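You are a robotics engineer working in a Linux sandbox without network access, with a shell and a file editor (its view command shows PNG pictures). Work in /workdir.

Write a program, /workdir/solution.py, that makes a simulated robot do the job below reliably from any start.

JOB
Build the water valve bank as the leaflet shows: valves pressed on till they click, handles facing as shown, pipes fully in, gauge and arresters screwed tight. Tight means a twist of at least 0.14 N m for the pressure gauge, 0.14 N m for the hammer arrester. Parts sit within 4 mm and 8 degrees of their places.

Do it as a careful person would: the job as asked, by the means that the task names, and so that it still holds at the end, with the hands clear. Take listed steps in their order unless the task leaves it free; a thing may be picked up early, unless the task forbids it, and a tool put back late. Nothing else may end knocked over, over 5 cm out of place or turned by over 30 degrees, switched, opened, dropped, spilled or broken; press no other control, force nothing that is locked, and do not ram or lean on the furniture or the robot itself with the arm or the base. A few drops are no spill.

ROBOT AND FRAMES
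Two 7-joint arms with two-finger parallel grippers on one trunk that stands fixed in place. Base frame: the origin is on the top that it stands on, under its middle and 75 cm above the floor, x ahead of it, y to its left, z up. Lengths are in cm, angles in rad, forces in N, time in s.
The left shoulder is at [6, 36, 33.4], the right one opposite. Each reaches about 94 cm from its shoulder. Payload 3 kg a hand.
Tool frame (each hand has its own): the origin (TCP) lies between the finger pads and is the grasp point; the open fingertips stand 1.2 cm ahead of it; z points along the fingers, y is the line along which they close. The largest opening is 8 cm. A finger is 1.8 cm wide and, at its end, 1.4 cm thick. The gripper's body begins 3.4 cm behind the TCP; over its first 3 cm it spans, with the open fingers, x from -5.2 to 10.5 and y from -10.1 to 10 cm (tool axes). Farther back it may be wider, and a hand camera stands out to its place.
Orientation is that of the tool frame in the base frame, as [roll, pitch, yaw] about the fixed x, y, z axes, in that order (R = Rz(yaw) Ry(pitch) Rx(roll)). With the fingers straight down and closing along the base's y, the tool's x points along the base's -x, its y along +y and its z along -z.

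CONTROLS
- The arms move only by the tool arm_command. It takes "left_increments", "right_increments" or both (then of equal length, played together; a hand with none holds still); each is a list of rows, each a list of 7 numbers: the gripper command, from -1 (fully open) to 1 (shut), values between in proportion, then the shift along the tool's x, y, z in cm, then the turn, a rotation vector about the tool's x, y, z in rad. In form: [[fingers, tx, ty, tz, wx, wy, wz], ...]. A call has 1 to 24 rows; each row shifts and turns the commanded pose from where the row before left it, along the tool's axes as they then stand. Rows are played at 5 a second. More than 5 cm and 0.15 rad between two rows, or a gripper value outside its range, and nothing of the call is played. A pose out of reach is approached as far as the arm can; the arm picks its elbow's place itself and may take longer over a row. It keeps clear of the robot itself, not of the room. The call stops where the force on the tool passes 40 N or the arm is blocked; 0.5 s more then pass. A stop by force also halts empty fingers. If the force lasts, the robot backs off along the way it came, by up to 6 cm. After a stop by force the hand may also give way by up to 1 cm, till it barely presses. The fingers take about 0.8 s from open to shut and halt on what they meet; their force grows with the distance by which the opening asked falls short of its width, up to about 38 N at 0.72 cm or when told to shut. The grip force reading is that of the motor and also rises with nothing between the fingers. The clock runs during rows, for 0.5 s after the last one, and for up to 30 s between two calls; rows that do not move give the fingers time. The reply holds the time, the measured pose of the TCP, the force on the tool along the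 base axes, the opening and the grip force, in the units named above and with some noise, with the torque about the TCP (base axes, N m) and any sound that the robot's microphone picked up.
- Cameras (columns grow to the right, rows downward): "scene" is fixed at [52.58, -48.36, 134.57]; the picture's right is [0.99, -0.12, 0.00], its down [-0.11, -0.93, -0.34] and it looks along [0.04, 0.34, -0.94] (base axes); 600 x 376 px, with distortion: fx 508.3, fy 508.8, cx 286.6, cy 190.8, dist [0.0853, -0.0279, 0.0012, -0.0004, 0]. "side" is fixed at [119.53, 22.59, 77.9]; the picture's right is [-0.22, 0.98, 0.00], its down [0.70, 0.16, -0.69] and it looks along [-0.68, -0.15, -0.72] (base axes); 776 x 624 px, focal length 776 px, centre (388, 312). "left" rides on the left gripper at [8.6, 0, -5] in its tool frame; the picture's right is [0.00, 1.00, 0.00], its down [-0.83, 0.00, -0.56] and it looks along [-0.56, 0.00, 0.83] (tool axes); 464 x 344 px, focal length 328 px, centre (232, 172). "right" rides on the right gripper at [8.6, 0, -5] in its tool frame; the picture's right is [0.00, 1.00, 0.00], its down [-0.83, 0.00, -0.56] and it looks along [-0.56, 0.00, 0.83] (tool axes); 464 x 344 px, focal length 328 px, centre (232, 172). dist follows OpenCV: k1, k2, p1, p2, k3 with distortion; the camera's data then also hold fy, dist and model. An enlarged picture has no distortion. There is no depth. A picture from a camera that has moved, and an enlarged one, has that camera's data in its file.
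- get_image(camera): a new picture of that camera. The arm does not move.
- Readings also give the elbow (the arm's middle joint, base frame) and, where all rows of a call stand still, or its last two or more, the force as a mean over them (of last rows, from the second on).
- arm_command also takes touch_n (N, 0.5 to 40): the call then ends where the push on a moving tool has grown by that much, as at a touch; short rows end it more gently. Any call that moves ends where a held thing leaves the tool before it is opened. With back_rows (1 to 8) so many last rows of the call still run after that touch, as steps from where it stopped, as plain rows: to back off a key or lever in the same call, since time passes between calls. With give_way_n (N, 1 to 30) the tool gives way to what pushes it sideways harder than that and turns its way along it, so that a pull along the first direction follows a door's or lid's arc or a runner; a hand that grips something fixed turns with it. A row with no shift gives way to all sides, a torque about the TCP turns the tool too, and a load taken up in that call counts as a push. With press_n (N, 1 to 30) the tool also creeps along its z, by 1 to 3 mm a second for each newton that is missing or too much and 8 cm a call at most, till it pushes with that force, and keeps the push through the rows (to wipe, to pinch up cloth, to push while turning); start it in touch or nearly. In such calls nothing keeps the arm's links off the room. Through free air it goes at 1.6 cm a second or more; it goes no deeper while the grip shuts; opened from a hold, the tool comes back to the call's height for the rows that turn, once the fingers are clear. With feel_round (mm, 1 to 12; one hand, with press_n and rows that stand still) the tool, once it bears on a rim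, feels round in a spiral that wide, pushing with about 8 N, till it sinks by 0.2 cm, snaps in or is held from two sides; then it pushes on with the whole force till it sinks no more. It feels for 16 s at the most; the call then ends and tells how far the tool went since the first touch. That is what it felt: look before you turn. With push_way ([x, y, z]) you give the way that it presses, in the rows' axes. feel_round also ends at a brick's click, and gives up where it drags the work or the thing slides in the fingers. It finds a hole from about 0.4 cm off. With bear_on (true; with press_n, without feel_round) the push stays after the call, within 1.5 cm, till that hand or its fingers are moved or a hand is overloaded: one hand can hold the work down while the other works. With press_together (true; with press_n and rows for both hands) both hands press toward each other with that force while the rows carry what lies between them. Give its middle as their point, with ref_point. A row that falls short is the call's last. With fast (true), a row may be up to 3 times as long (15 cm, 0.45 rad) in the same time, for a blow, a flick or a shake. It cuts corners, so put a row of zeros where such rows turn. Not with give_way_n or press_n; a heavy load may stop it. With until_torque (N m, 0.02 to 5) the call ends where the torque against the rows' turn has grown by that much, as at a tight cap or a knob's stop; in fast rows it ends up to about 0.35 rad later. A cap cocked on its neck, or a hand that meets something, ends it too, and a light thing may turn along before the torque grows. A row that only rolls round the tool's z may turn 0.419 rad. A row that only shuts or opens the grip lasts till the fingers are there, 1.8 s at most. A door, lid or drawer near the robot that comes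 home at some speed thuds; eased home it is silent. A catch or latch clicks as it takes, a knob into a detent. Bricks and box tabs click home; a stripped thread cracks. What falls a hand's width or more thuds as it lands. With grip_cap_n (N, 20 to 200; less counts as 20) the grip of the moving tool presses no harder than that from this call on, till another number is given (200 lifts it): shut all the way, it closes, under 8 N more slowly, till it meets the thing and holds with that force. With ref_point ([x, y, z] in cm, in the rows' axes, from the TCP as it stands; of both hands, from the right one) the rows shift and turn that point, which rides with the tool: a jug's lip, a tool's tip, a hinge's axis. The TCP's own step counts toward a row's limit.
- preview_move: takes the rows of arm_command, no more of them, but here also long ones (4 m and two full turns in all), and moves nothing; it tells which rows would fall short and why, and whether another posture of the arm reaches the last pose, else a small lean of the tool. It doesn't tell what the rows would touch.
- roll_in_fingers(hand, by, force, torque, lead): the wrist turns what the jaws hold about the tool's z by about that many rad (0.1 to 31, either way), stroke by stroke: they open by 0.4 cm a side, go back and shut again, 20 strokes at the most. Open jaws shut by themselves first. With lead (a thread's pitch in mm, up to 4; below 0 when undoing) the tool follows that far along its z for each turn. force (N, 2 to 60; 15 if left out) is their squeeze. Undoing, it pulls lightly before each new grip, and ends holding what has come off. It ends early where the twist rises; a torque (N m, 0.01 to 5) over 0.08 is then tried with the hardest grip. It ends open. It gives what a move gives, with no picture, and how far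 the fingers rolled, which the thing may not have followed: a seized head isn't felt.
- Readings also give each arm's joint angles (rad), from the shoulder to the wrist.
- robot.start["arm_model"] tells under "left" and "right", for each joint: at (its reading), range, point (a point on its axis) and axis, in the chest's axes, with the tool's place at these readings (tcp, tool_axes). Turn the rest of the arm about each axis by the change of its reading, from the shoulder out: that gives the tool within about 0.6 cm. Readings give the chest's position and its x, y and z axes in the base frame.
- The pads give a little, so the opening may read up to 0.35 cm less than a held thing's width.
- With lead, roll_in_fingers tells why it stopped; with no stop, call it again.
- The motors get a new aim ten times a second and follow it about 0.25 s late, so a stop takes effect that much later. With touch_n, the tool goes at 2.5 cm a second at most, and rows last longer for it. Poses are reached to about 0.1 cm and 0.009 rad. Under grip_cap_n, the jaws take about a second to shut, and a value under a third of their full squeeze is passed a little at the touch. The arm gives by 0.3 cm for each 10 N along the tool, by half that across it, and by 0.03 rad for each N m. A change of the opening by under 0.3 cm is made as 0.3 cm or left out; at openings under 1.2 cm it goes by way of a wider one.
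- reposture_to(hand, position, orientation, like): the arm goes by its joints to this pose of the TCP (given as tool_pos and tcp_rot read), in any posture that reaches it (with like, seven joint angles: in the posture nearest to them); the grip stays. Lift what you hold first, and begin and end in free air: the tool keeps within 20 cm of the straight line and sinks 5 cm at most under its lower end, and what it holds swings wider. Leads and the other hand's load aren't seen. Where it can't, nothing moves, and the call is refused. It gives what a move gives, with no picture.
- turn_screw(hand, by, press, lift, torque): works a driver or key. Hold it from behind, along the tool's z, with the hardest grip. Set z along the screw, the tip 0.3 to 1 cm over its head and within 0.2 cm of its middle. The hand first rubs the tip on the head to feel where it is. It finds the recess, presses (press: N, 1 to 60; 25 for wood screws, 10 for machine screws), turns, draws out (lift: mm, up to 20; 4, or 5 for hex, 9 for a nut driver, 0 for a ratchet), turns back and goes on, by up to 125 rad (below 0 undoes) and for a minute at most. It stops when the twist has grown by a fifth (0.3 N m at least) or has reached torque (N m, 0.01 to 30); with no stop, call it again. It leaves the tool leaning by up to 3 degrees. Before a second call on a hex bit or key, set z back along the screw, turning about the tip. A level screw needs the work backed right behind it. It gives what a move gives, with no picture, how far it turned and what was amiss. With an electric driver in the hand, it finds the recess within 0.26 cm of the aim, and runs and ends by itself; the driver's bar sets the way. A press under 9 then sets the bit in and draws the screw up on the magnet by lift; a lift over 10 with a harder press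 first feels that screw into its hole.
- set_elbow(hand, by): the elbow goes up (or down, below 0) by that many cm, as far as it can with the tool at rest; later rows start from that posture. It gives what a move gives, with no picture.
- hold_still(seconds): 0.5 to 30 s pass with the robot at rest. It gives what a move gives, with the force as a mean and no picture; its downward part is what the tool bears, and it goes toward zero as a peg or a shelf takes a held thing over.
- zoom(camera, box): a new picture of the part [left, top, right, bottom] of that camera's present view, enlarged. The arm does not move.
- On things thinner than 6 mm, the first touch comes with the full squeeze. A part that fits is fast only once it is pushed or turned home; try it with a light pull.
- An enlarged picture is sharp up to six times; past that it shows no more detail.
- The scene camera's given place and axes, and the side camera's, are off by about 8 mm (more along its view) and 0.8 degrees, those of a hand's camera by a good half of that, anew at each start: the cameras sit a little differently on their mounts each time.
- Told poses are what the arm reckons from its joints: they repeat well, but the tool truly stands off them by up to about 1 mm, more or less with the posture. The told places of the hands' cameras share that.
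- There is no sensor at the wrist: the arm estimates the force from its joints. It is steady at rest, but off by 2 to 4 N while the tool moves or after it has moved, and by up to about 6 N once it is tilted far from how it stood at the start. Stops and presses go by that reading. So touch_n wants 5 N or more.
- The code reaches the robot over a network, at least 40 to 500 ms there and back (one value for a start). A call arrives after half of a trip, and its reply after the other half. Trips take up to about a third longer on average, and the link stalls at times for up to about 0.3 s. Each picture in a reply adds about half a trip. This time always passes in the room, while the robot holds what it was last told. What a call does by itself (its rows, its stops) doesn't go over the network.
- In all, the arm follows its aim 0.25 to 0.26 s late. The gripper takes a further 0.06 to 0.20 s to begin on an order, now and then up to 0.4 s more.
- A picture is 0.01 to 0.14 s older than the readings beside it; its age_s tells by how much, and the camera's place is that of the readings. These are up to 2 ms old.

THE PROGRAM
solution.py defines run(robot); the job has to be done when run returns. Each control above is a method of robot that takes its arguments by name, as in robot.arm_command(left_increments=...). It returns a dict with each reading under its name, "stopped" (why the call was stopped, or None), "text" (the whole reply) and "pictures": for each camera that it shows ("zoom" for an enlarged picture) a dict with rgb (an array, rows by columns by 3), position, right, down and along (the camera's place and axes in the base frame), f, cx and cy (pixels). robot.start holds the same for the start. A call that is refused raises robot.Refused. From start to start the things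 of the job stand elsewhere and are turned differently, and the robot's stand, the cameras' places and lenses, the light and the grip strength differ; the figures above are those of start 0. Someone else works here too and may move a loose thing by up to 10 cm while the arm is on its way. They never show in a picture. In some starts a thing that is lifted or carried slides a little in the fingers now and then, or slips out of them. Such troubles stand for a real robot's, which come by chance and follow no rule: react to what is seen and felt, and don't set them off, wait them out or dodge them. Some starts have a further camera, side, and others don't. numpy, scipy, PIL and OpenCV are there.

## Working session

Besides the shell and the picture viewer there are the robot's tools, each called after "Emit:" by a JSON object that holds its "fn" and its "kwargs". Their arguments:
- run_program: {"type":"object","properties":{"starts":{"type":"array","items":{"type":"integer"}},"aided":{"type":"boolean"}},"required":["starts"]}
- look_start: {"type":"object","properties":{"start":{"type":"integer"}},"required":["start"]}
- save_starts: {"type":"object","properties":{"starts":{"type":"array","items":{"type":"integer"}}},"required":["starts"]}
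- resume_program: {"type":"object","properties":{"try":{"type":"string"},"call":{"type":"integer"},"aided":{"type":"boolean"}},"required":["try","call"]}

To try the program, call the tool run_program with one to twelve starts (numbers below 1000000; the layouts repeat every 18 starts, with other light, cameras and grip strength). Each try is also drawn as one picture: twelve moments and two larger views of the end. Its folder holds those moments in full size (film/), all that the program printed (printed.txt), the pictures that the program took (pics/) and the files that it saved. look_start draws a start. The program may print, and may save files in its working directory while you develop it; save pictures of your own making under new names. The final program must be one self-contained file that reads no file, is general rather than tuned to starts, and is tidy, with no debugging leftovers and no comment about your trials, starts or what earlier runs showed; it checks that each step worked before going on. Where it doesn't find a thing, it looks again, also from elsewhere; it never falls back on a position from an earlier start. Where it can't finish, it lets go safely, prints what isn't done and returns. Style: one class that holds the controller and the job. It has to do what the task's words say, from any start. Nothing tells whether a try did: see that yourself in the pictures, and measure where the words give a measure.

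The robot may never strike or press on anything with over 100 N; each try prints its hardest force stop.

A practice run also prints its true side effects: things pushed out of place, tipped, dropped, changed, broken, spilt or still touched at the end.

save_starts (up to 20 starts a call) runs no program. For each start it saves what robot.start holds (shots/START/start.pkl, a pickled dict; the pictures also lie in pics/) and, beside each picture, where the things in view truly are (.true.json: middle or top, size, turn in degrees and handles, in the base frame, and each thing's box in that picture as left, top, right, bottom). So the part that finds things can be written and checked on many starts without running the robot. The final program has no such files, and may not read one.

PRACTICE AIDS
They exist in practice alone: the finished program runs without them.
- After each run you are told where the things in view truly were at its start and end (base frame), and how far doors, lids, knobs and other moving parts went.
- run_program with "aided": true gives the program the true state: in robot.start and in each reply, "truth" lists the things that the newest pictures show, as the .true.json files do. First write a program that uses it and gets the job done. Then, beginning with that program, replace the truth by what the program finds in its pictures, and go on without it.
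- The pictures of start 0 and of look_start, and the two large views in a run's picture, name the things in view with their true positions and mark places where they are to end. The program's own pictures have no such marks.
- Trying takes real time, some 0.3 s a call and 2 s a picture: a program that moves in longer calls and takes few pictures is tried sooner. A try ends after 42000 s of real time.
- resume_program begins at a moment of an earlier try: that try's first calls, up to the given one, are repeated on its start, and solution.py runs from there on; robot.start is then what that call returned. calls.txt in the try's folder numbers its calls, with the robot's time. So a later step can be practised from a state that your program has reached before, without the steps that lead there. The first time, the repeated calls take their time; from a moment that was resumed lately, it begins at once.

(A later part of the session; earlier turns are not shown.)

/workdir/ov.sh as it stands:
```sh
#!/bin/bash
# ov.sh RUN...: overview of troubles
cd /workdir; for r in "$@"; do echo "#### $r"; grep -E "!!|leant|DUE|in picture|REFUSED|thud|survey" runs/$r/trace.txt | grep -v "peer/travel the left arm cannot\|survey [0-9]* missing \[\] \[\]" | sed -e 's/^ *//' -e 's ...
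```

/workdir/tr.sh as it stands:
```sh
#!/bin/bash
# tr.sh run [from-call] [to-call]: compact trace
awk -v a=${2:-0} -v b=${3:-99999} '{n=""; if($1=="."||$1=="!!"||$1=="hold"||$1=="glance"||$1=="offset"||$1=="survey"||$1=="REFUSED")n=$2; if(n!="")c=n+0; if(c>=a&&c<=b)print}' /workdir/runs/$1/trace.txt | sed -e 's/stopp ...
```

Emit:
{"fn": "run_program", "kwargs": {"starts": [275,276,277,278,279,280,281,282,283,284,285,286], "aided": false}}

```text
start 275: the program ran to its end; ended at 1592 s after 748 calls; force stops 1, the hardest at 40 N; side effects: none; picture: runs/034_start275/film.png
truly, at the start (base frame, cm): blue pipe middle [73.0, 15.4, 5.9], turned 45.0 degrees; blue pipe middle [80.0, 22.5, 5.9], turned 45.0 degrees; blue pipe middle [72.7, 22.8, 5.9], turned 45.0 degrees; blue pipe middle [76.5, 19.0, 5.9], turned 45.0 degrees; red pipe middle [69.2, 19.2, 5.9], turned 45.0 degrees; red pipe middle [76.2, 26.3, 5.9], turned 45.0 degrees; red pipe middle [81.5, 27.7, 5.9], turned 45.0 degrees; blue valve middle [17.2, -11.7, 2.0], turned -75.0 degrees; blue valve middle [40.8, 17.9, 2.0], turned 148.0 degrees; blue valve middle [30.4, -28.4, 2.0], turned -113.0 degrees; blue valve middle [21.3, -17.7, 2.0], turned -72.0 degrees; red valve middle [25.7, -10.9, 2.0], turned -172.0 degrees; red valve middle [43.1, -16.3, 2.0], turned 129.0 degrees; red valve middle [19.9, -1.6, 2.0], turned -139.0 degrees; pressure gauge middle [73.4, 39.6, 3.3], turned -38.0 degrees; hammer arrester middle [64.5, 23.5, 5.8], turned 45.0 degrees
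truly, at the end (base frame, cm): blue pipe middle [49.1, -3.2, 15.2], turned 126.0 degrees; blue pipe middle [52.9, 0.7, 15.2], turned -30.0 degrees; blue pipe middle [45.2, -7.1, 15.2], turned 60.0 degrees; blue pipe middle [56.9, 4.6, 15.2], turned -1.0 degrees; red pipe middle [46.4, 7.2, 15.2], turned -113.0 degrees; red pipe middle [42.6, 3.3, 15.2], turned 27.0 degrees; red pipe middle [38.6, -0.6, 15.2], turned -1.0 degrees; blue valve middle [57.3, 4.1, 9.5], turned 45.0 degrees; blue valve middle [53.5, 0.2, 9.5], turned 46.0 degrees; blue valve middle [45.6, -7.6, 9.5], turned 43.0 degrees; blue valve middle [49.6, -3.7, 9.5], turned 45.0 degrees; red valve middle [39.1, -1.1, 9.5], turned 44.0 degrees; red valve middle [43.0, 2.8, 9.5], turned 45.0 degrees; red valve middle [46.9, 6.7, 9.5], turned 48.0 degrees; pressure gauge middle [51.8, 12.6, 8.9], turned 38.0 degrees; hammer arrester middle [64.0, 11.8, 11.4], turned 90.0 degrees
troubles 0 []
The valve bank is built.
cpu 256 {'survey': 41, 'plan_pick': 49}

start 276: the program ran to its end; ended at 2013 s after 973 calls; force stops 0; side effects: none; picture: runs/034_start276/film.png
truly, at the start (base frame, cm): blue pipe middle [73.0, 15.4, 5.9], turned 45.0 degrees; blue pipe middle [80.0, 22.5, 5.9], turned 45.0 degrees; blue pipe middle [72.7, 22.8, 5.9], turned 45.0 degrees; blue pipe middle [76.5, 19.0, 5.9], turned 45.0 degrees; red pipe middle [69.1, 19.3, 5.9], turned 45.0 degrees; red pipe middle [76.2, 26.3, 5.9], turned 45.0 degrees; red pipe middle [81.4, 27.8, 5.9], turned 45.0 degrees; blue valve middle [31.6, -16.9, 2.0], turned -60.0 degrees; blue valve middle [34.7, -10.2, 3.9], turned 30.0 degrees; blue valve middle [17.3, -17.4, 1.8], turned -144.0 degrees; blue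 valve middle [26.9, -22.8, 2.0], turned 53.0 degrees; red valve middle [22.4, -9.3, 2.0], turned 40.0 degrees; red valve middle [31.4, 3.4, 2.0], turned 163.0 degrees; red valve middle [27.9, -3.6, 2.0], turned 54.0 degrees; pressure gauge middle [67.9, 36.7, 3.3], turned 174.0 degrees; hammer arrester middle [64.5, 23.5, 5.8], turned 45.0 degrees
truly, at the end (base frame, cm): blue pipe middle [56.9, 4.4, 15.2], turned -65.0 degrees; blue pipe middle [52.9, 0.4, 15.2], turned -30.0 degrees; blue pipe middle [49.0, -3.5, 15.2], turned -61.0 degrees; blue pipe middle [45.1, -7.4, 15.2], turned 60.0 degrees; red pipe middle [46.4, 6.9, 15.2], turned -109.0 degrees; red pipe middle [38.6, -0.9, 15.2], turned 90.0 degrees; red pipe middle [42.5, 3.0, 15.2], turned 0.0 degrees; blue valve middle [53.4, -0.2, 9.5], turned 44.0 degrees; blue valve middle [45.6, -7.9, 9.5], turned 45.0 degrees; blue valve middle [57.3, 3.8, 9.5], turned 46.0 degrees; blue valve middle [49.5, -4.0, 9.5], turned 45.0 degrees; red valve middle [46.9, 6.3, 9.5], turned 44.0 degrees; red valve middle [43.0, 2.4, 9.5], turned 44.0 degrees; red valve middle [39.1, -1.5, 9.5], turned 43.0 degrees; pressure gauge middle [51.8, 12.3, 8.9], turned -142.0 degrees; hammer arrester middle [64.0, 11.5, 11.4], turned 90.0 degrees
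troubles 3 ['324 fetch/pick/check_hold the red valve is not in the right hand as it should be fit 0.03', '489 fetch/pick/check_hold the blue valve is not in the left hand as it should be fit 0.03', '532 fetch/put_down the left hand did not arrive (stopped in row 2 (left hand): the held thing left the t']
The valve bank is built.
cpu 534 {'survey': 95, 'plan_pick': 256, 'pick': 57, 'put_down': 131}

start 277: the program ran to its end; ended at 1580 s after 830 calls; force stops 1, the hardest at 40 N; side effects: none; picture: runs/034_start277/film.png
truly, at the start (base frame, cm): blue pipe middle [73.0, 15.4, 5.9], turned 45.0 degrees; blue pipe middle [80.0, 22.5, 5.9], turned 45.0 degrees; blue pipe middle [72.7, 22.8, 5.9], turned 45.0 degrees; blue pipe middle [76.5, 19.0, 5.9], turned 45.0 degrees; red pipe middle [69.1, 19.3, 5.9], turned 45.0 degrees; red pipe middle [76.2, 26.3, 5.9], turned 45.0 degrees; red pipe middle [81.4, 27.8, 5.9], turned 45.0 degrees; blue valve middle [30.0, -28.7, 2.0], turned -124.0 degrees; blue valve middle [28.9, 1.7, 2.0], turned 84.0 degrees; blue valve middle [39.9, -23.3, 1.8], turned -13.0 degrees; blue valve middle [16.7, -15.6, 2.0], turned -53.0 degrees; red valve middle [22.0, -8.2, 2.0], turned -51.0 degrees; red valve middle [43.6, -19.4, 1.8], turned -57.0 degrees; red valve middle [21.7, -1.1, 2.0], turned 135.0 degrees; pressure gauge middle [61.7, 33.9, 3.3], turned -54.0 degrees; hammer arrester middle [64.5, 23.5, 5.8], turned 45.0 degrees
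truly, at the end (base frame, cm): blue pipe middle [49.1, -3.4, 15.2], turned -7.0 degrees; blue pipe middle [56.9, 4.4, 15.2], turned 0.0 degrees; blue pipe middle [53.0, 0.5, 15.2], turned -29.0 degrees; blue pipe middle [45.2, -7.4, 15.2], turned 60.0 degrees; red pipe middle [38.7, -0.9, 15.2], turned -112.0 degrees; red pipe middle [46.4, 6.9, 15.2], turned 0.0 degrees; red pipe middle [42.5, 3.0, 15.2], turned 0.0 degrees; blue valve middle [49.6, -3.9, 9.5], turned 45.0 degrees; blue valve middle [45.7, -7.9, 9.5], turned 45.0 degrees; blue valve middle [53.5, 0.0, 9.5], turned 47.0 degrees; blue valve middle [57.3, 3.9, 9.5], turned 44.0 degrees; red valve middle [46.9, 6.4, 9.5], turned 47.0 degrees; red valve middle [39.2, -1.4, 9.5], turned 46.0 degrees; red valve middle [43.0, 2.5, 9.5], turned 43.0 degrees; pressure gauge middle [51.8, 12.4, 8.9], turned 20.0 degrees; hammer arrester middle [63.9, 11.7, 11.4], turned 60.0 degrees
troubles 2 ['480 fetch/hand_over/travel the left arm did not get through (stopped (left hand): the held thing left th', '521 fetch/hand_over/travel the left arm did not get through (stopped (left hand): the held thing left th']
The valve bank is built.
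cpu 264 {'survey': 64, 'plan_pick': 53, 'pick': 42}

start 278: the program ran to its end; ended at 2095 s after 1009 calls; force stops 1, the hardest at 40 N; side effects: none; picture: runs/034_start278/film.png
truly, at the start (base frame, cm): blue pipe middle [73.0, 15.4, 5.9], turned 45.0 degrees; blue pipe middle [80.0, 22.5, 5.9], turned 45.0 degrees; blue pipe middle [72.7, 22.8, 5.9], turned 45.0 degrees; blue pipe middle [76.5, 19.0, 5.9], turned 45.0 degrees; red pipe middle [69.1, 19.3, 5.9], turned 45.0 degrees; red pipe middle [76.2, 26.3, 5.9], turned 45.0 degrees; red pipe middle [81.4, 27.8, 5.9], turned 45.0 degrees; blue valve middle [28.2, -26.6, 2.1], turned 51.0 degrees; blue valve middle [33.5, 6.8, 2.0], turned 86.0 degrees; blue valve middle [18.1, -2.8, 2.1], turned 97.0 degrees; blue valve middle [34.5, -15.2, 2.0], turned -148.0 degrees; red valve middle [20.8, -18.8, 2.0], turned 172.0 degrees; red valve middle [42.0, -17.2, 2.0], turned 125.0 degrees; red valve middle [26.8, -7.1, 3.9], turned 39.0 degrees; pressure gauge middle [67.3, 40.9, 3.3], turned -67.0 degrees; hammer arrester middle [64.5, 23.5, 5.8], turned 45.0 degrees
truly, at the end (base frame, cm): blue pipe middle [56.8, 4.2, 15.2], turned -65.0 degrees; blue pipe middle [53.1, 0.3, 15.2], turned -30.0 degrees; blue pipe middle [45.2, -7.6, 15.2], turned 30.0 degrees; blue pipe middle [49.0, -3.6, 15.2], turned -154.0 degrees; red pipe middle [46.3, 6.8, 15.2], turned -114.0 degrees; red pipe middle [42.5, 2.8, 15.2], turned 0.0 degrees; red pipe middle [38.6, -1.1, 15.2], turned 1.0 degrees; blue valve middle [53.5, -0.2, 9.5], turned 46.0 degrees; blue valve middle [45.7, -8.1, 9.5], turned 45.0 degrees; blue valve middle [57.3, 3.7, 9.5], turned 46.0 degrees; blue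 valve middle [49.6, -4.2, 9.5], turned 44.0 degrees; red valve middle [46.9, 6.2, 9.5], turned 46.0 degrees; red valve middle [43.0, 2.3, 9.5], turned 43.0 degrees; red valve middle [39.2, -1.6, 9.5], turned 46.0 degrees; pressure gauge middle [51.7, 12.2, 8.9], turned -82.0 degrees; hammer arrester middle [63.9, 11.5, 11.4], turned 90.0 degrees
troubles 3 ['475 set_on/travel the left arm did not get through (stopped (left hand): the held thing left the tool; t', '582 fetch/pick/check_hold the blue valve is not in the left hand as it should be fit 0.0', '880 set_on the blue pipe did not go onto its mate fit 0.77']
The valve bank is built.
cpu 419 {'survey': 77, 'plan_pick': 149, 'pick': 49, 'aim': 50, 'set_on': 56, 'put_down': 64}

start 279: the program ran to its end; ended at 2429 s after 1025 calls; force stops 3, the hardest at 40 N; side effects: none; picture: runs/034_start279/film.png
truly, at the start (base frame, cm): blue pipe middle [73.0, 15.4, 5.9], turned 45.0 degrees; blue pipe middle [80.0, 22.5, 5.9], turned 45.0 degrees; blue pipe middle [72.7, 22.8, 5.9], turned 45.0 degrees; blue pipe middle [76.5, 19.0, 5.9], turned 45.0 degrees; red pipe middle [69.1, 19.3, 5.9], turned 45.0 degrees; red pipe middle [76.2, 26.3, 5.9], turned 45.0 degrees; red pipe middle [81.4, 27.8, 5.9], turned 45.0 degrees; blue valve middle [38.1, -26.8, 1.6], turned -56.0 degrees; blue valve middle [31.3, 2.8, 2.0], turned 149.0 degrees; blue valve middle [29.7, -30.3, 1.9], turned -104.0 degrees; blue valve middle [20.1, -13.2, 2.0], turned 116.0 degrees; red valve middle [27.8, -16.9, 2.0], turned -116.0 degrees; red valve middle [34.8, 8.9, 2.0], turned 58.0 degrees; red valve middle [23.9, -0.6, 2.0], turned 127.0 degrees; pressure gauge middle [79.2, 38.1, 2.4], turned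 86.0 degrees; hammer arrester middle [64.5, 23.5, 5.8], turned 45.0 degrees
truly, at the end (base frame, cm): blue pipe middle [49.1, -3.7, 15.2], turned 124.0 degrees; blue pipe middle [53.0, 0.2, 15.2], turned -30.0 degrees; blue pipe middle [45.3, -7.6, 15.2], turned 30.0 degrees; blue pipe middle [56.8, 4.2, 15.2], turned 1.0 degrees; red pipe middle [46.5, 6.6, 15.2], turned -112.0 degrees; red pipe middle [38.7, -1.1, 15.2], turned 0.0 degrees; red pipe middle [42.5, 2.8, 15.2], turned 0.0 degrees; blue valve middle [49.6, -4.2, 9.5], turned 44.0 degrees; blue valve middle [45.7, -8.1, 9.5], turned 44.0 degrees; blue valve middle [53.5, -0.3, 9.5], turned 45.0 degrees; blue valve middle [57.4, 3.6, 9.5], turned 47.0 degrees; red valve middle [43.1, 2.3, 9.5], turned 46.0 degrees; red valve middle [39.2, -1.7, 9.5], turned 45.0 degrees; red valve middle [46.9, 6.2, 9.5], turned 45.0 degrees; pressure gauge middle [51.8, 12.2, 8.9], turned -88.0 degrees; hammer arrester middle [64.0, 11.4, 11.4], turned 90.0 degrees
troubles 2 ['75 fetch/pick the left hand missed the gauge fit 0.09', '260 fetch/pick the left hand missed the blue valve fit 0.05']
The valve bank is built.
cpu 766 {'survey': 128, 'plan_pick': 436, 'glance': 55, 'pick': 72, 'put_down': 78}

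start 280: the program ran to its end; ended at 2036 s after 979 calls; force stops 1, the hardest at 51 N; side effects: none; picture: runs/034_start280/film.png
truly, at the start (base frame, cm): blue pipe middle [73.0, 15.4, 5.9], turned 45.0 degrees; blue pipe middle [80.0, 22.5, 5.9], turned 45.0 degrees; blue pipe middle [72.7, 22.8, 5.9], turned 45.0 degrees; blue pipe middle [76.5, 19.0, 5.9], turned 45.0 degrees; red pipe middle [69.2, 19.2, 5.9], turned 45.0 degrees; red pipe middle [76.2, 26.3, 5.9], turned 45.0 degrees; red pipe middle [81.5, 27.7, 5.9], turned 45.0 degrees; blue valve middle [24.0, -12.9, 2.0], turned 14.0 degrees; blue valve middle [25.3, 3.0, 2.0], turned 47.0 degrees; blue valve middle [40.0, -23.7, 1.8], turned -23.0 degrees; blue valve middle [32.2, -30.9, 1.4], turned -47.0 degrees; red valve middle [15.8, -7.9, 2.0], turned 141.0 degrees; red valve middle [36.8, -10.7, 2.1], turned 147.0 degrees; red valve middle [21.7, -2.1, 2.0], turned 83.0 degrees; pressure gauge middle [67.0, 40.8, 3.3], turned 127.0 degrees; hammer arrester middle [64.5, 23.5, 5.8], turned 45.0 degrees
truly, at the end (base frame, cm): blue pipe middle [57.1, 4.1, 15.2], turned -67.0 degrees; blue pipe middle [53.1, 0.1, 15.2], turned -31.0 degrees; blue pipe middle [49.2, -3.7, 15.2], turned 60.0 degrees; blue pipe middle [45.3, -7.6, 15.2], turned 60.0 degrees; red pipe middle [42.7, 2.8, 15.2], turned -115.0 degrees; red pipe middle [38.8, -1.1, 15.2], turned 89.0 degrees; red pipe middle [46.6, 6.7, 15.2], turned 0.0 degrees; blue valve middle [57.5, 3.5, 9.5], turned 45.0 degrees; blue valve middle [45.8, -8.1, 9.5], turned 45.0 degrees; blue valve middle [49.7, -4.2, 9.5], turned 43.0 degrees; blue valve middle [53.6, -0.3, 9.5], turned 46.0 degrees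; red valve middle [47.1, 6.2, 9.5], turned 44.0 degrees; red valve middle [39.3, -1.6, 9.5], turned 44.0 degrees; red valve middle [43.2, 2.3, 9.5], turned 46.0 degrees; pressure gauge middle [52.0, 12.1, 8.9], turned 81.0 degrees; hammer arrester middle [57.7, 17.8, 11.4], turned 120.0 degrees
troubles 3 ['85 peer/travel the left arm cannot reach there fit 0.18', '489 fetch/pick the left hand missed the blue valve fit 0.75', '534 peer/travel the left arm cannot reach there fit 0.09']
The valve bank is built.
cpu 422 {'survey': 91, 'plan_pick': 141, 'pick': 53, 'put_down': 60}

start 281: the program ran to its end; ended at 1902 s after 948 calls; force stops 1, the hardest at 40 N; side effects: none; picture: runs/034_start281/film.png
truly, at the start (base frame, cm): blue pipe middle [73.0, 15.4, 5.9], turned 45.0 degrees; blue pipe middle [80.0, 22.5, 5.9], turned 45.0 degrees; blue pipe middle [72.7, 22.8, 5.9], turned 45.0 degrees; blue pipe middle [76.5, 19.0, 5.9], turned 45.0 degrees; red pipe middle [69.1, 19.3, 5.9], turned 45.0 degrees; red pipe middle [76.2, 26.3, 5.9], turned 45.0 degrees; red pipe middle [81.4, 27.8, 5.9], turned 45.0 degrees; blue valve middle [26.4, -16.6, 2.0], turned -106.0 degrees; blue valve middle [30.8, -4.9, 2.0], turned 121.0 degrees; blue valve middle [22.3, -7.5, 2.0], turned -10.0 degrees; blue valve middle [38.0, -22.0, 2.0], turned 133.0 degrees; red valve middle [17.7, -16.5, 2.0], turned -2.0 degrees; red valve middle [42.2, -18.0, 2.0], turned 159.0 degrees; red valve middle [24.9, -1.8, 2.0], turned -129.0 degrees; pressure gauge middle [73.7, 36.6, 3.3], turned -140.0 degrees; hammer arrester middle [64.5, 23.5, 5.8], turned 45.0 degrees
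truly, at the end (base frame, cm): blue pipe middle [49.1, -3.5, 15.2], turned -4.0 degrees; blue pipe middle [56.8, 4.2, 15.2], turned 0.0 degrees; blue pipe middle [52.9, 0.2, 15.2], turned -30.0 degrees; blue pipe middle [45.2, -7.5, 15.2], turned 30.0 degrees; red pipe middle [38.7, -1.0, 15.2], turned -85.0 degrees; red pipe middle [46.4, 6.7, 15.2], turned 0.0 degrees; red pipe middle [42.5, 2.9, 15.2], turned 0.0 degrees; blue valve middle [45.7, -8.0, 9.5], turned 46.0 degrees; blue valve middle [53.4, -0.2, 9.5], turned 45.0 degrees; blue valve middle [57.3, 3.7, 9.5], turned 41.0 degrees; blue valve middle [49.6, -4.1, 9.5], turned 45.0 degrees; red valve middle [43.0, 2.3, 9.5], turned 45.0 degrees; red valve middle [39.1, -1.6, 9.5], turned 45.0 degrees; red valve middle [46.9, 6.2, 9.5], turned 44.0 degrees; pressure gauge middle [51.8, 12.2, 8.9], turned -66.0 degrees; hammer arrester middle [63.9, 11.4, 11.4], turned 90.0 degrees
troubles 2 ['note 397 draw_off False', '440 set_on/travel the left arm did not get through (stopped (left hand): the held thing left the tool; t']
The valve bank is built.
cpu 388 {'survey': 67, 'plan_pick': 129, 'pick': 55, 'put_down': 72}

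start 282: the program ran to its end; ended at 1870 s after 925 calls; force stops 0; side effects: none; picture: runs/034_start282/film.png
truly, at the start (base frame, cm): blue pipe middle [73.0, 15.4, 5.9], turned 45.0 degrees; blue pipe middle [80.0, 22.5, 5.9], turned 45.0 degrees; blue pipe middle [72.7, 22.8, 5.9], turned 45.0 degrees; blue pipe middle [76.5, 19.0, 5.9], turned 45.0 degrees; red pipe middle [69.2, 19.2, 5.9], turned 45.0 degrees; red pipe middle [76.2, 26.3, 5.9], turned 45.0 degrees; red pipe middle [81.5, 27.7, 5.9], turned 45.0 degrees; blue valve middle [26.7, -15.2, 2.2], turned 39.0 degrees; blue valve middle [32.7, 5.9, 2.0], turned -78.0 degrees; blue valve middle [17.4, -8.2, 2.0], turned -25.0 degrees; blue valve middle [34.7, -25.1, 2.0], turned -75.0 degrees; red valve middle [21.3, -20.5, 2.0], turned -75.0 degrees; red valve middle [42.3, -18.3, 2.0], turned -83.0 degrees; red valve middle [19.0, 1.0, 1.9], turned 130.0 degrees; pressure gauge middle [79.4, 36.9, 2.4], turned 73.0 degrees; hammer arrester middle [64.5, 23.5, 5.8], turned 45.0 degrees
truly, at the end (base frame, cm): blue pipe middle [45.2, -7.5, 15.2], turned -22.0 degrees; blue pipe middle [56.9, 4.2, 15.2], turned 0.0 degrees; blue pipe middle [49.2, -3.7, 15.2], turned 57.0 degrees; blue pipe middle [53.0, 0.2, 15.2], turned -30.0 degrees; red pipe middle [38.7, -1.1, 15.2], turned -116.0 degrees; red pipe middle [42.5, 2.8, 15.2], turned 1.0 degrees; red pipe middle [46.4, 6.8, 15.2], turned 0.0 degrees; blue valve middle [45.7, -8.1, 9.5], turned 44.0 degrees; blue valve middle [53.5, -0.2, 9.5], turned 46.0 degrees; blue valve middle [57.3, 3.7, 9.5], turned 44.0 degrees; blue valve middle [49.6, -4.2, 9.5], turned 45.0 degrees; red valve middle [43.1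, 2.3, 9.5], turned 45.0 degrees; red valve middle [39.2, -1.6, 9.5], turned 43.0 degrees; red valve middle [46.9, 6.2, 9.5], turned 45.0 degrees; pressure gauge middle [51.8, 12.2, 8.9], turned -61.0 degrees; hammer arrester middle [64.0, 11.5, 11.4], turned 90.0 degrees
troubles 1 ['75 fetch/pick the left hand missed the gauge fit 0.43']
The valve bank is built.
cpu 368 {'survey': 97, 'plan_pick': 88, 'pick': 54}

start 283: the program ran to its end; ended at 2514 s after 1118 calls; force stops 1, the hardest at 49 N; side effects: none; picture: runs/034_start283/film.png
truly, at the start (base frame, cm): blue pipe middle [73.0, 15.4, 5.9], turned 45.0 degrees; blue pipe middle [80.0, 22.5, 5.9], turned 45.0 degrees; blue pipe middle [72.7, 22.8, 5.9], turned 45.0 degrees; blue pipe middle [76.5, 19.0, 5.9], turned 45.0 degrees; red pipe middle [69.1, 19.3, 5.9], turned 45.0 degrees; red pipe middle [76.2, 26.3, 5.9], turned 45.0 degrees; red pipe middle [81.4, 27.8, 5.9], turned 45.0 degrees; blue valve middle [32.8, -28.4, 2.0], turned -179.0 degrees; blue valve middle [31.7, 8.0, 2.0], turned -161.0 degrees; blue valve middle [39.8, -18.6, 2.0], turned -75.0 degrees; blue valve middle [23.9, -11.9, 2.0], turned -20.0 degrees; red valve middle [20.0, -19.1, 2.0], turned 157.0 degrees; red valve middle [29.5, -3.2, 2.0], turned -83.0 degrees; red valve middle [26.8, -7.1, 3.9], turned 39.0 degrees; pressure gauge middle [70.1, 40.8, 3.3], turned 159.0 degrees; hammer arrester middle [64.5, 23.5, 5.8], turned 45.0 degrees
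truly, at the end (base frame, cm): blue pipe middle [45.3, -7.7, 15.2], turned -142.0 degrees; blue pipe middle [53.0, 0.2, 15.2], turned -31.0 degrees; blue pipe middle [57.0, 4.1, 15.2], turned 0.0 degrees; blue pipe middle [49.1, -3.7, 15.2], turned 83.0 degrees; red pipe middle [38.7, -1.1, 15.2], turned -112.0 degrees; red pipe middle [46.6, 6.7, 15.2], turned 0.0 degrees; red pipe middle [42.7, 2.7, 15.2], turned 0.0 degrees; blue valve middle [45.8, -8.2, 9.5], turned 44.0 degrees; blue valve middle [57.4, 3.5, 9.5], turned 46.0 degrees; blue valve middle [49.7, -4.3, 9.5], turned 45.0 degrees; blue valve middle [53.6, -0.4, 9.5], turned 45.0 degrees; red valve middle [47.0, 6.1, 9.5], turned 46.0 degrees; red valve middle [43.2, 2.2, 9.5], turned 46.0 degrees; red valve middle [39.3, -1.7, 9.5], turned 45.0 degrees; pressure gauge middle [51.9, 12.1, 8.9], turned 53.0 degrees; hammer arrester middle [64.1, 11.3, 11.4], turned 90.0 degrees
troubles 6 ['76 fetch no gauge could be taken fit 0.78', '434 fetch/pick/check_hold the blue valve is not in the right hand as it should be fit 0.09', '474 fetch/pick/check_hold the blue valve is not in the right hand as it should be fit 0.11']
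The valve bank is built.
cpu 529 {'survey': 122, 'plan_pick': 209, 'glance': 45, 'pick': 63, 'put_down': 110}

start 284: the program ran to its end; ended at 1820 s after 879 calls; force stops 0; side effects: none; picture: runs/034_start284/film.png
truly, at the start (base frame, cm): blue pipe middle [73.0, 15.4, 5.9], turned 45.0 degrees; blue pipe middle [80.0, 22.5, 5.9], turned 45.0 degrees; blue pipe middle [72.7, 22.8, 5.9], turned 45.0 degrees; blue pipe middle [76.5, 19.0, 5.9], turned 45.0 degrees; red pipe middle [69.1, 19.3, 5.9], turned 45.0 degrees; red pipe middle [76.2, 26.3, 5.9], turned 45.0 degrees; red pipe middle [81.4, 27.8, 5.9], turned 45.0 degrees; blue valve middle [25.4, -9.2, 2.1], turned 60.0 degrees; blue valve middle [36.3, 7.3, 2.0], turned 25.0 degrees; blue valve middle [35.3, -12.2, 2.2], turned 125.0 degrees; blue valve middle [17.2, -18.5, 1.4], turned -128.0 degrees; red valve middle [31.8, -23.6, 3.9], turned -128.0 degrees; red valve middle [46.4, -17.9, 1.4], turned -33.0 degrees; red valve middle [22.9, -3.3, 2.0], turned -74.0 degrees; pressure gauge middle [66.9, 37.0, 3.3], turned 154.0 degrees; hammer arrester middle [64.5, 23.5, 5.8], turned 45.0 degrees
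truly, at the end (base frame, cm): blue pipe middle [45.1, -7.6, 15.2], turned -144.0 degrees; blue pipe middle [52.9, 0.2, 15.2], turned -30.0 degrees; blue pipe middle [49.1, -3.7, 15.2], turned 60.0 degrees; blue pipe middle [56.8, 4.1, 15.2], turned 0.0 degrees; red pipe middle [42.5, 2.9, 15.2], turned -113.0 degrees; red pipe middle [46.5, 6.8, 15.2], turned 0.0 degrees; red pipe middle [38.6, -1.0, 15.2], turned 89.0 degrees; blue valve middle [53.4, -0.3, 9.5], turned 45.0 degrees; blue valve middle [45.6, -8.1, 9.5], turned 44.0 degrees; blue valve middle [49.6, -4.2, 9.5], turned 45.0 degrees; blue valve middle [57.4, 3.6, 9.5], turned 46.0 degrees; red valve middle [39.2, -1.5, 9.5], turned 46.0 degrees; red valve middle [43.0, 2.3, 9.5], turned 43.0 degrees; red valve middle [47.0, 6.2, 9.5], turned 45.0 degrees; pressure gauge middle [51.9, 12.2, 8.9], turned -131.0 degrees; hammer arrester middle [57.5, 17.8, 11.4], turned 90.0 degrees
troubles 0 []
The valve bank is built.
cpu 385 {'survey': 41, 'plan_pick': 145, 'pick': 47, 'set_on': 40, 'put_down': 72}

start 285: the program ran to its end; ended at 2221 s after 990 calls; force stops 0; side effects: none; picture: runs/034_start285/film.png
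truly, at the start (base frame, cm): blue pipe middle [73.0, 15.4, 5.9], turned 45.0 degrees; blue pipe middle [80.0, 22.5, 5.9], turned 45.0 degrees; blue pipe middle [72.7, 22.8, 5.9], turned 45.0 degrees; blue pipe middle [76.5, 19.0, 5.9], turned 45.0 degrees; red pipe middle [69.2, 19.2, 5.9], turned 45.0 degrees; red pipe middle [76.2, 26.3, 5.9], turned 45.0 degrees; red pipe middle [81.5, 27.7, 5.9], turned 45.0 degrees; blue valve middle [31.6, -16.3, 2.0], turned -163.0 degrees; blue valve middle [34.7, -10.2, 3.9], turned 30.0 degrees; blue valve middle [16.8, -12.9, 2.0], turned 170.0 degrees; blue valve middle [32.3, -29.0, 2.0], turned -24.0 degrees; red valve middle [23.5, -7.0, 2.0], turned -54.0 degrees; red valve middle [27.9, 4.3, 2.0], turned 132.0 degrees; red valve middle [20.4, 0.3, 1.8], turned 71.0 degrees; pressure gauge middle [67.2, 39.6, 3.3], turned -131.0 degrees; hammer arrester middle [64.5, 23.5, 5.8], turned 45.0 degrees
truly, at the end (base frame, cm): blue pipe middle [49.0, -3.6, 15.2], turned 125.0 degrees; blue pipe middle [56.7, 4.2, 15.2], turned 0.0 degrees; blue pipe middle [45.1, -7.5, 15.2], turned 60.0 degrees; blue pipe middle [53.0, 0.2, 15.2], turned -29.0 degrees; red pipe middle [46.4, 6.8, 15.2], turned -113.0 degrees; red pipe middle [42.4, 2.9, 15.2], turned 31.0 degrees; red pipe middle [38.6, -1.0, 15.2], turned 0.0 degrees; blue valve middle [45.6, -8.0, 9.5], turned 45.0 degrees; blue valve middle [49.5, -4.1, 9.5], turned 46.0 degrees; blue valve middle [57.3, 3.7, 9.5], turned 45.0 degrees; blue valve middle [53.4, -0.2, 9.5], turned 44.0 degrees; red valve middle [43.0, 2.4, 9.5], turned 46.0 degrees; red valve middle [39.1, -1.5, 9.5], turned 43.0 degrees; red valve middle [46.9, 6.3, 9.5], turned 47.0 degrees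; pressure gauge middle [51.8, 12.2, 8.9], turned -55.0 degrees; hammer arrester middle [57.4, 17.9, 11.4], turned 120.0 degrees
troubles 3 ['85 peer/travel the left arm cannot reach there fit 0.11', '401 fetch/pick/check_hold the blue valve is not in the right hand as it should be fit 0.01', '564 fetch/put_down/travel the right arm did not get through (stopped (right hand): the held thing left t']
The valve bank is built.
cpu 816 {'survey': 139, 'plan_pick': 486, 'glance': 43, 'pick': 59, 'put_down': 263}

start 286: the program ran to its end; ended at 1648 s after 768 calls; force stops 0; side effects: none; picture: runs/034_start286/film.png
truly, at the start (base frame, cm): blue pipe middle [73.0, 15.4, 5.9], turned 45.0 degrees; blue pipe middle [80.0, 22.5, 5.9], turned 45.0 degrees; blue pipe middle [72.7, 22.8, 5.9], turned 45.0 degrees; blue pipe middle [76.5, 19.0, 5.9], turned 45.0 degrees; red pipe middle [69.2, 19.2, 5.9], turned 45.0 degrees; red pipe middle [76.2, 26.3, 5.9], turned 45.0 degrees; red pipe middle [81.5, 27.7, 5.9], turned 45.0 degrees; blue valve middle [32.1, -28.4, 2.0], turned -77.0 degrees; blue valve middle [34.7, -10.2, 3.9], turned 30.0 degrees; blue valve middle [19.5, -14.2, 2.0], turned -168.0 degrees; blue valve middle [30.2, -18.6, 2.0], turned -171.0 degrees; red valve middle [18.7, -5.2, 2.0], turned -51.0 degrees; red valve middle [36.5, 9.5, 2.0], turned -66.0 degrees; red valve middle [26.6, -2.2, 2.0], turned 97.0 degrees; pressure gauge middle [73.8, 42.1, 2.4], turned -97.0 degrees; hammer arrester middle [64.5, 23.5, 5.8], turned 45.0 degrees
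truly, at the end (base frame, cm): blue pipe middle [49.0, -3.5, 15.2], turned 127.0 degrees; blue pipe middle [53.0, 0.4, 15.2], turned -30.0 degrees; blue pipe middle [45.1, -7.4, 15.2], turned 60.0 degrees; blue pipe middle [56.9, 4.2, 15.2], turned 0.0 degrees; red pipe middle [46.4, 6.9, 15.2], turned -116.0 degrees; red pipe middle [42.5, 3.0, 15.2], turned 1.0 degrees; red pipe middle [38.6, -0.9, 15.2], turned 0.0 degrees; blue valve middle [49.5, -4.0, 9.5], turned 46.0 degrees; blue valve middle [45.6, -7.9, 9.5], turned 45.0 degrees; blue valve middle [57.3, 3.7, 9.5], turned 45.0 degrees; blue valve middle [53.4, -0.1, 9.5], turned 45.0 degrees; red valve middle [39.1, -1.4, 9.5], turned 45.0 degrees; red valve middle [43.0, 2.5, 9.5], turned 45.0 degrees; red valve middle [46.9, 6.3, 9.5], turned 40.0 degrees; pressure gauge middle [51.8, 12.3, 8.9], turned -23.0 degrees; hammer arrester middle [64.0, 11.5, 11.4], turned 90.0 degrees
troubles 1 ['226 fetch/pick the left hand did not arrive (stopped in row 5 (left hand): the force on the tool changed']
The valve bank is built.
cpu 270 {'survey': 60, 'plan_pick': 60, 'pick': 42}
```

```bash
cd /workdir && ./ov.sh $(ls runs | grep ^034) && grep -h "passed its limit" runs/034_*/trace.txt | sed -e 's/, /,/g' | cut -c1-150
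```

```text
#### 034_start275
inspect 722  rv0.82/0.0/1 rv0.81/0.0/0 rv0.82/0.0/2 bv0.85/0.0/2 bv0.84/0.1/0 bv0.83/0.1/1 bv0.82/0.0/1 rp0.88/0.8/0 rp1.00/1.4/0 rp0.85/0.6/0 bp0.89/0.0/0 bp0.83/0.2/0 b
#### 034_start276
survey 66 missing [] [(bv,[-22.4,1.4,3.9],0.68)] 50s
!! 324 fetch/pick/check_hold the red valve NOTHELD right
survey 351 missing [] [(bv,[-22.4,1.4,3.9],0.67)] 17s
REFUSED 476 reposture_to left [21.0,-21.0,18.0] it found no way there; nothing moved
488 thud
!! 489 fetch/pick/check_hold the blue valve NOTHELD left
!! 532 fetch/put_down the left hand SLIP
#### 034_start277
480 thud
!! 480 fetch/hand_over/travel the left arm SLIP
521 thud
!! 521 fetch/hand_over/travel the left arm SLIP
#### 034_start278
survey 66 missing [] [(gg,[36.5,13.7,3.3],0.71)] 41s
475 thud
!! 475 set_on/travel the left arm SLIP
survey 502 missing [] [(bv,[-20.9,-0.8,2.3],0.75)] 19s
!! 582 fetch/pick/check_hold the blue valve NOTHELD left
!! 880 set_on the blue pipe did not go onto its mate
#### 034_start279
survey 66 missing [] [(gg,[42.9,3.4,2.4],0.74)] 42s
72 thud
!! 75 fetch/pick the left hand missed the gauge
!! 260 fetch/pick the left hand missed the blue valve
#### 034_start280
!! 489 fetch/pick the left hand missed the blue valve
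REFUSED 583 reposture_to left [31.0,-30.0,18.0] it found no way there; nothing moved
inspect 711  rv0.87/0.2/14 rv0.89/0.0/1 rv0.84/0.0/0 bv0.87/0.2/16 bv0.89/0.1/2 bv0.88/0.1/1 bv0.89/0.0/0 DUE
inspect 734  rv0.87/0.0/1 rv0.90/0.0/1 rv0.83/0.0/0 bv0.89/0.1/2 bv0.90/0.1/1 bv0.89/0.1/0 DUE
#### 034_start281
!! note 397 draw_off False
440 thud
!! 440 set_on/travel the left arm SLIP
#### 034_start282
survey 66 missing [] [(gg,[42.5,2.6,2.4],0.74)] 41s
72 thud
!! 75 fetch/pick the left hand missed the gauge
inspect 685  rv0.88/-0.0/2 rv0.88/0.2/14 rv0.85/0.0/1 bv0.91/0.0/0 bv0.89/0.1/0 bv0.89/0.1/0 bv0.90/0.1/1 DUE
#### 034_start283
survey 66 missing [] [(bv,[-36.5,-11.4,2.4],0.75),(bv,[-32.0,7.8,2.4],0.73),(rv,[-26.1,9.1,3.9],0.73),(gg,[38.4,11.7,3.3],0.66)] 63s
!! 76 fetch no gauge could be taken
survey 101 missing [] [(bv,[-32.0,7.8,2.4],0.73),(rv,[-26.1,9.1,3.9],0.72),(gg,[29.4,11.6,3.3],0.72)] 16s
!! 434 fetch/pick/check_hold the blue valve NOTHELD right
survey 461 missing [] [(bv,[-31.9,7.7,2.4],0.72)] 12s
!! 474 fetch/pick/check_hold the blue valve NOTHELD right
survey 501 missing [] [(bv,[-32.0,7.7,2.3],0.73)] 13s
!! 512 fetch/pick the left hand missed the blue valve
survey 538 missing [] [(bv,[-31.8,6.8,2.4],0.74)] 6s
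REFUSED 576 reposture_to right [51.0,-7.0,26.0] it found no way there; nothing moved
!! 640 fetch/pick the left hand missed the blue valve
!! 702 fetch/pick the right hand did not arrive (it fell short)
#### 034_start284
inspect 711  rv0.87/0.1/1 rv0.83/0.0/2 rv0.79/0.0/0 bv0.84/0.0/1 bv0.84/0.1/0 bv0.86/0.1/0 bv0.85/0.1/1 rp0.87/0.6/0 rp1.00/2.1/0 rp0.84/0.7/0 DUE
inspect 853  rv0.84/0.0/1 rv0.79/0.0/2 rv0.82/0.0/0 bv0.86/0.0/0 bv0.85/0.1/0 bv0.82/0.1/0 bv0.82/0.0/1 rp0.87/0.6/0 rp0.99/2.1/0 rp0.85/0.7/0 bp0.85/0.0/0 bp0.80/0.2/0 b
#### 034_start285
survey 111 missing [blue valve] [(gg,[35.7,13.0,3.4],0.69),(bv,[-37.9,-10.2,2.0],0.7)] 112s
400 thud
!! 401 fetch/pick/check_hold the blue valve NOTHELD right
survey 427 missing [] [(bv,[-37.9,-10.3,2.1],0.71)] 14s
564 thud
!! 564 fetch/put_down/travel the right arm SLIP
#### 034_start286
survey 66 missing [] [(bv,[-22.5,1.6,3.9],0.71),(gg,[42.0,10.2,2.4],0.7)] 50s
!! 226 fetch/pick the left hand did not arrive (stopped in row 5 (left hand): the force on the tool changed by as much as was asked; the commanded pose now lies on the ro
survey 252 missing [] [(bv,[-22.5,1.5,3.9],0.72)] 10s
REFUSED 500 reposture_to left [21.0,-19.0,18.0] it found no way there; nothing moved
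    . 256 t710 press_home arm_ l {'press_n': 30} p[42.43,3.02,12.01] F[-2.0,2.8,-0.1] Tz0.2 w2.66  ['stopped in row 3 (left hand): the force on the to
    . 266 t681 set_on arm_ l {'press_n': 24} p[42.43,3.0,11.99] F[-2.2,0.0,0.7] Tz-0.03 w2.58  ['heard: snap','stopped in row 5 (left hand): the force
    . 254 t690 set_on arm_ l {'press_n': 24} p[42.21,2.85,12.0] F[-1.7,0.8,0.1] Tz-0.12 w2.54  ['heard: snap','stopped in row 8 (left hand): the force
    . 259 t792 pick arm_ l {} p[31.83,2.28,3.94] F[0.4,-0.7,0.9] Tz-0.03 w5.24  ['stopped in row 1 (left hand): the force on the tool passed its limit
    . 409 t1302 set_on arm_ l {'press_n': 24} p[38.45,-1.03,12.51] F[0.9,-1.5,4.4] Tz-0.01 w2.63  ['heard: snap','stopped in row 8 (left hand): the fo
    . 579 t1613 set_on arm_ l {'press_n': 24} p[45.05,-7.58,12.49] F[-0.6,0.0,2.7] Tz0.0 w2.55  ['heard: snap','stopped in row 8 (left hand): the forc
    . 488 t1189 pick arm_ l {} p[23.93,-12.07,3.57] F[-0.8,-0.2,-0.2] Tz-0.03 w2.6  ['stopped in row 1 (left hand): the force on the tool passed its l
    . 215 t597 set_on arm_ l {'press_n': 24} p[38.6,-0.87,12.54] F[-0.5,1.2,1.6] Tz0.18 w2.65  ['heard: snap','stopped in row 8 (left hand): the force
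    . 511 t1277 pick arm_ l {} p[24.29,-11.2,3.42] F[-0.3,2.4,4.2] Tz-0.15 w2.62  ['stopped in row 1 (left hand): the force on the tool passed its lim
```

View /workdir/runs/034_start283/film.png

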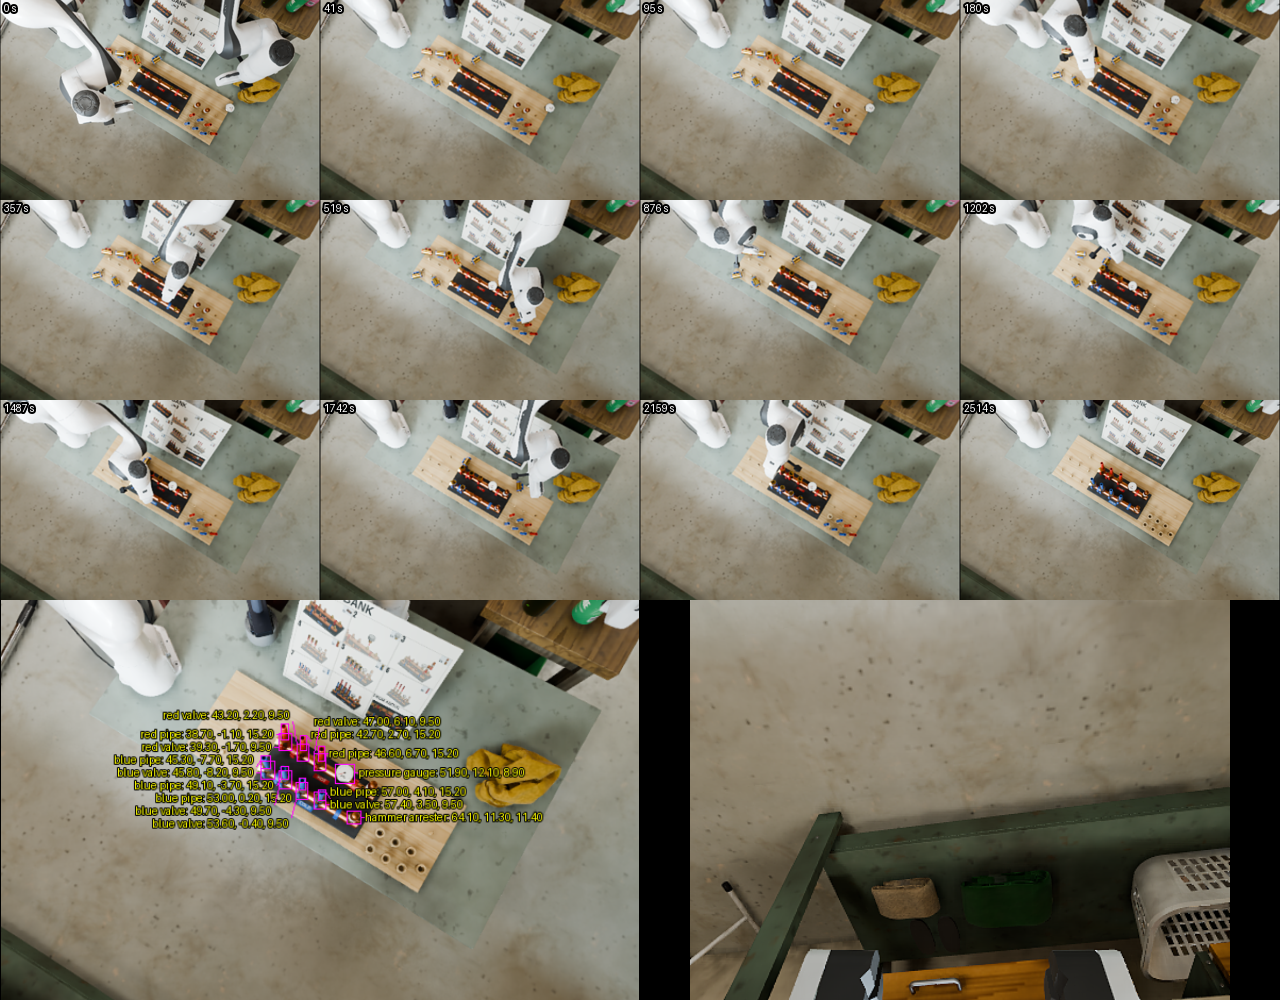

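```bash
cd /workdir && f(){ W=${4:-190} ./tr.sh 034_start$1 $2 $3; echo ....; }; f 279 66 75; f 279 245 260;  f 280 474 489; f 283 420 434; f 283 500 512; f 283 625 640; f 283 690 702; f 286 215 226
```

```text
  survey 66 missing [] [(gg,[42.9,3.4,2.4],0.74)] 42s
== gauge on the HOT bar call 66 t107.3 cpu 61
  plan None 0.0s
  plan None 0.0s
  plan (left,gauge,[42.9,3.4,2.4],use,0,w,5.0,np.float64(6.6),lean,0.0,cost,0.01) 1.5s
  glance 69 True  loose 17 of 17
  glance 71 True  loose 17 of 17
    . 72 t148 pick arm_ l {touch_n: 10} p[79.1,37.93,6.2] F[1.2,-2.0,2.0] Tz0.05 w6.61  [heard: thud]
   !! 75 fetch/pick the left hand missed the gauge fit 0.09
gauge on the HOT bar: the left hand missed the gauge
....
  glance 245 True  loose 14 of 14
  abort 247 [0.17,0.14] room -0.56 [0.16,-0.03,-0.05]
  plan (left,red valve,[-9.8,13.9,2.4],use,1,w,4.15,np.float64(5.75),lean,0.03,cost,4.33) 1.4s
  plan None 7.8s
  plan (left,blue valve,[-15.7,11.5,2.3],use,2,w,6.0,np.float64(7.6),lean,0.31,cost,7.79) 20.3s
  glance 253 True  loose 14 of 14
  glance 256 True  loose 14 of 14
    . 259 t792 pick arm_ l {} p[31.83,2.28,3.94] F[0.4,-0.7,0.9] Tz-0.03 w5.24  [stopped in row 1 (left hand): the force on the tool passed its limit at 40 N (the readings are from after the
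   !! 260 fetch/pick the left hand missed the blue valve fit 0.05
red valve at port 1: the left hand missed the blue valve
....
  offset 476 blue valve at port 1 m[0.89] 0.97 z0.09 spin-2.3 
== blue valve at port 2 call 477 t1168.3 cpu 266
  plan None 0.0s
  plan None 0.0s
  plan (left,blue valve,[-32.7,6.8,2.3],use,1,w,4.15,np.float64(5.75),lean,0.1,cost,4.24) 4.4s
  glance 482 True  loose 10 of 10
  glance 485 True  loose 10 of 10
    . 488 t1189 pick arm_ l {} p[23.93,-12.07,3.57] F[-0.8,-0.2,-0.2] Tz-0.03 w2.6  [stopped in row 1 (left hand): the force on the tool passed its limit at 51 N (the readings are from after
   !! 489 fetch/pick the left hand missed the blue valve fit 0.75
blue valve at port 2: the left hand missed the blue valve
....
  offset 421 blue valve at port 1 m[0.91] 0.99 z0.04 spin-1.5 
== blue valve at port 2 call 422 t1106.1 cpu 228
  plan None 0.0s
  plan None 0.0s
  plan (right,blue valve,[-11.4,15.4,2.3],use,1,w,4.15,np.float64(5.75),lean,0.08,cost,4.04) 1.8s
  glance 425 True  loose 10 of 10
  glance 428 True  loose 10 of 10
    . 433 t1124 pick arm_ r {} p[32.01,6.9,14.91] F[-1.0,0.6,-1.1] Tz-0.17 w0.0  [stopped in row 4 (right hand): the held thing left the tool; the commanded pose is now the measured one]
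   !! 434 fetch/pick/check_hold the blue valve is not in the right hand as it should be fit 0.09
blue valve at port 2: the blue valve is not in the right hand as it should be
....
  survey 501 missing [] [(bv,[-32.0,7.7,2.3],0.73)] 13s
== blue valve at port 2 call 501 t1247.3 cpu 260
  plan None 0.0s
  plan None 0.0s
  plan (left,blue valve,[-32.0,7.7,2.3],use,1,w,4.15,np.float64(5.75),lean,0.11,cost,4.26) 2.4s
  glance 505 True  loose 10 of 10
  glance 508 True  loose 10 of 10
    . 511 t1277 pick arm_ l {} p[24.29,-11.2,3.42] F[-0.3,2.4,4.2] Tz-0.15 w2.62  [stopped in row 1 (left hand): the force on the tool passed its limit at 49 N (the readings are from after t
   !! 512 fetch/pick the left hand missed the blue valve fit 0.69
blue valve at port 2: the left hand missed the blue valve
....
  offset 627 blue valve at port 2 m[0.93] 0.99 z0.08 spin-0.1 
== blue valve at port 3 call 628 t1504.9 cpu 300
  plan None 0.0s
  plan None 0.0s
  plan (left,blue valve,[-31.8,6.8,2.4],use,1,w,4.15,np.float64(5.75),lean,0.12,cost,5.73) 9.9s
  glance 633 True  loose 9 of 9
  glance 636 True  loose 9 of 9
   !! 640 fetch/pick the left hand missed the blue valve fit 0.67
blue valve at port 3: the left hand missed the blue valve
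....
  glance 696 True  loose 9 of 9
  glance 699 True  loose 9 of 9
    . 701 t1683 pick arm_ r {touch_n: 10} p[53.01,29.23,4.07] F[0.1,1.0,-0.4] Tz0.04 w5.76  [right hand out of reach,approached as far as the arm can: row 3 (row 3: the arm is stretched; sho
    . 702 t1685 pick arm_ r {touch_n: 10} p[52.91,29.15,3.23] F[-0.7,-0.1,-1.0] Tz0.13 w5.76  [right hand out of reach,approached as far as the arm can: row 3 (row 3: the arm is stretched; s
   !! 702 fetch/pick the right hand did not arrive (it fell short) fit 0.04
blue valve at port 3: the right hand did not arrive (it fell short)
....
  glance 221 True  loose 13 of 13
  glance 224 True  loose 13 of 13
    . 226 t667 pick arm_ l {touch_n: 10} p[25.56,-2.2,3.7] F[-1.1,2.1,2.6] Tz-0.09 w5.03  ["TOUCH row 5
   !! 226 fetch/pick the left hand did not arrive (TOUCH row 5
red valve at port 2: the left hand did not arrive (TOUCH row 5
....
```

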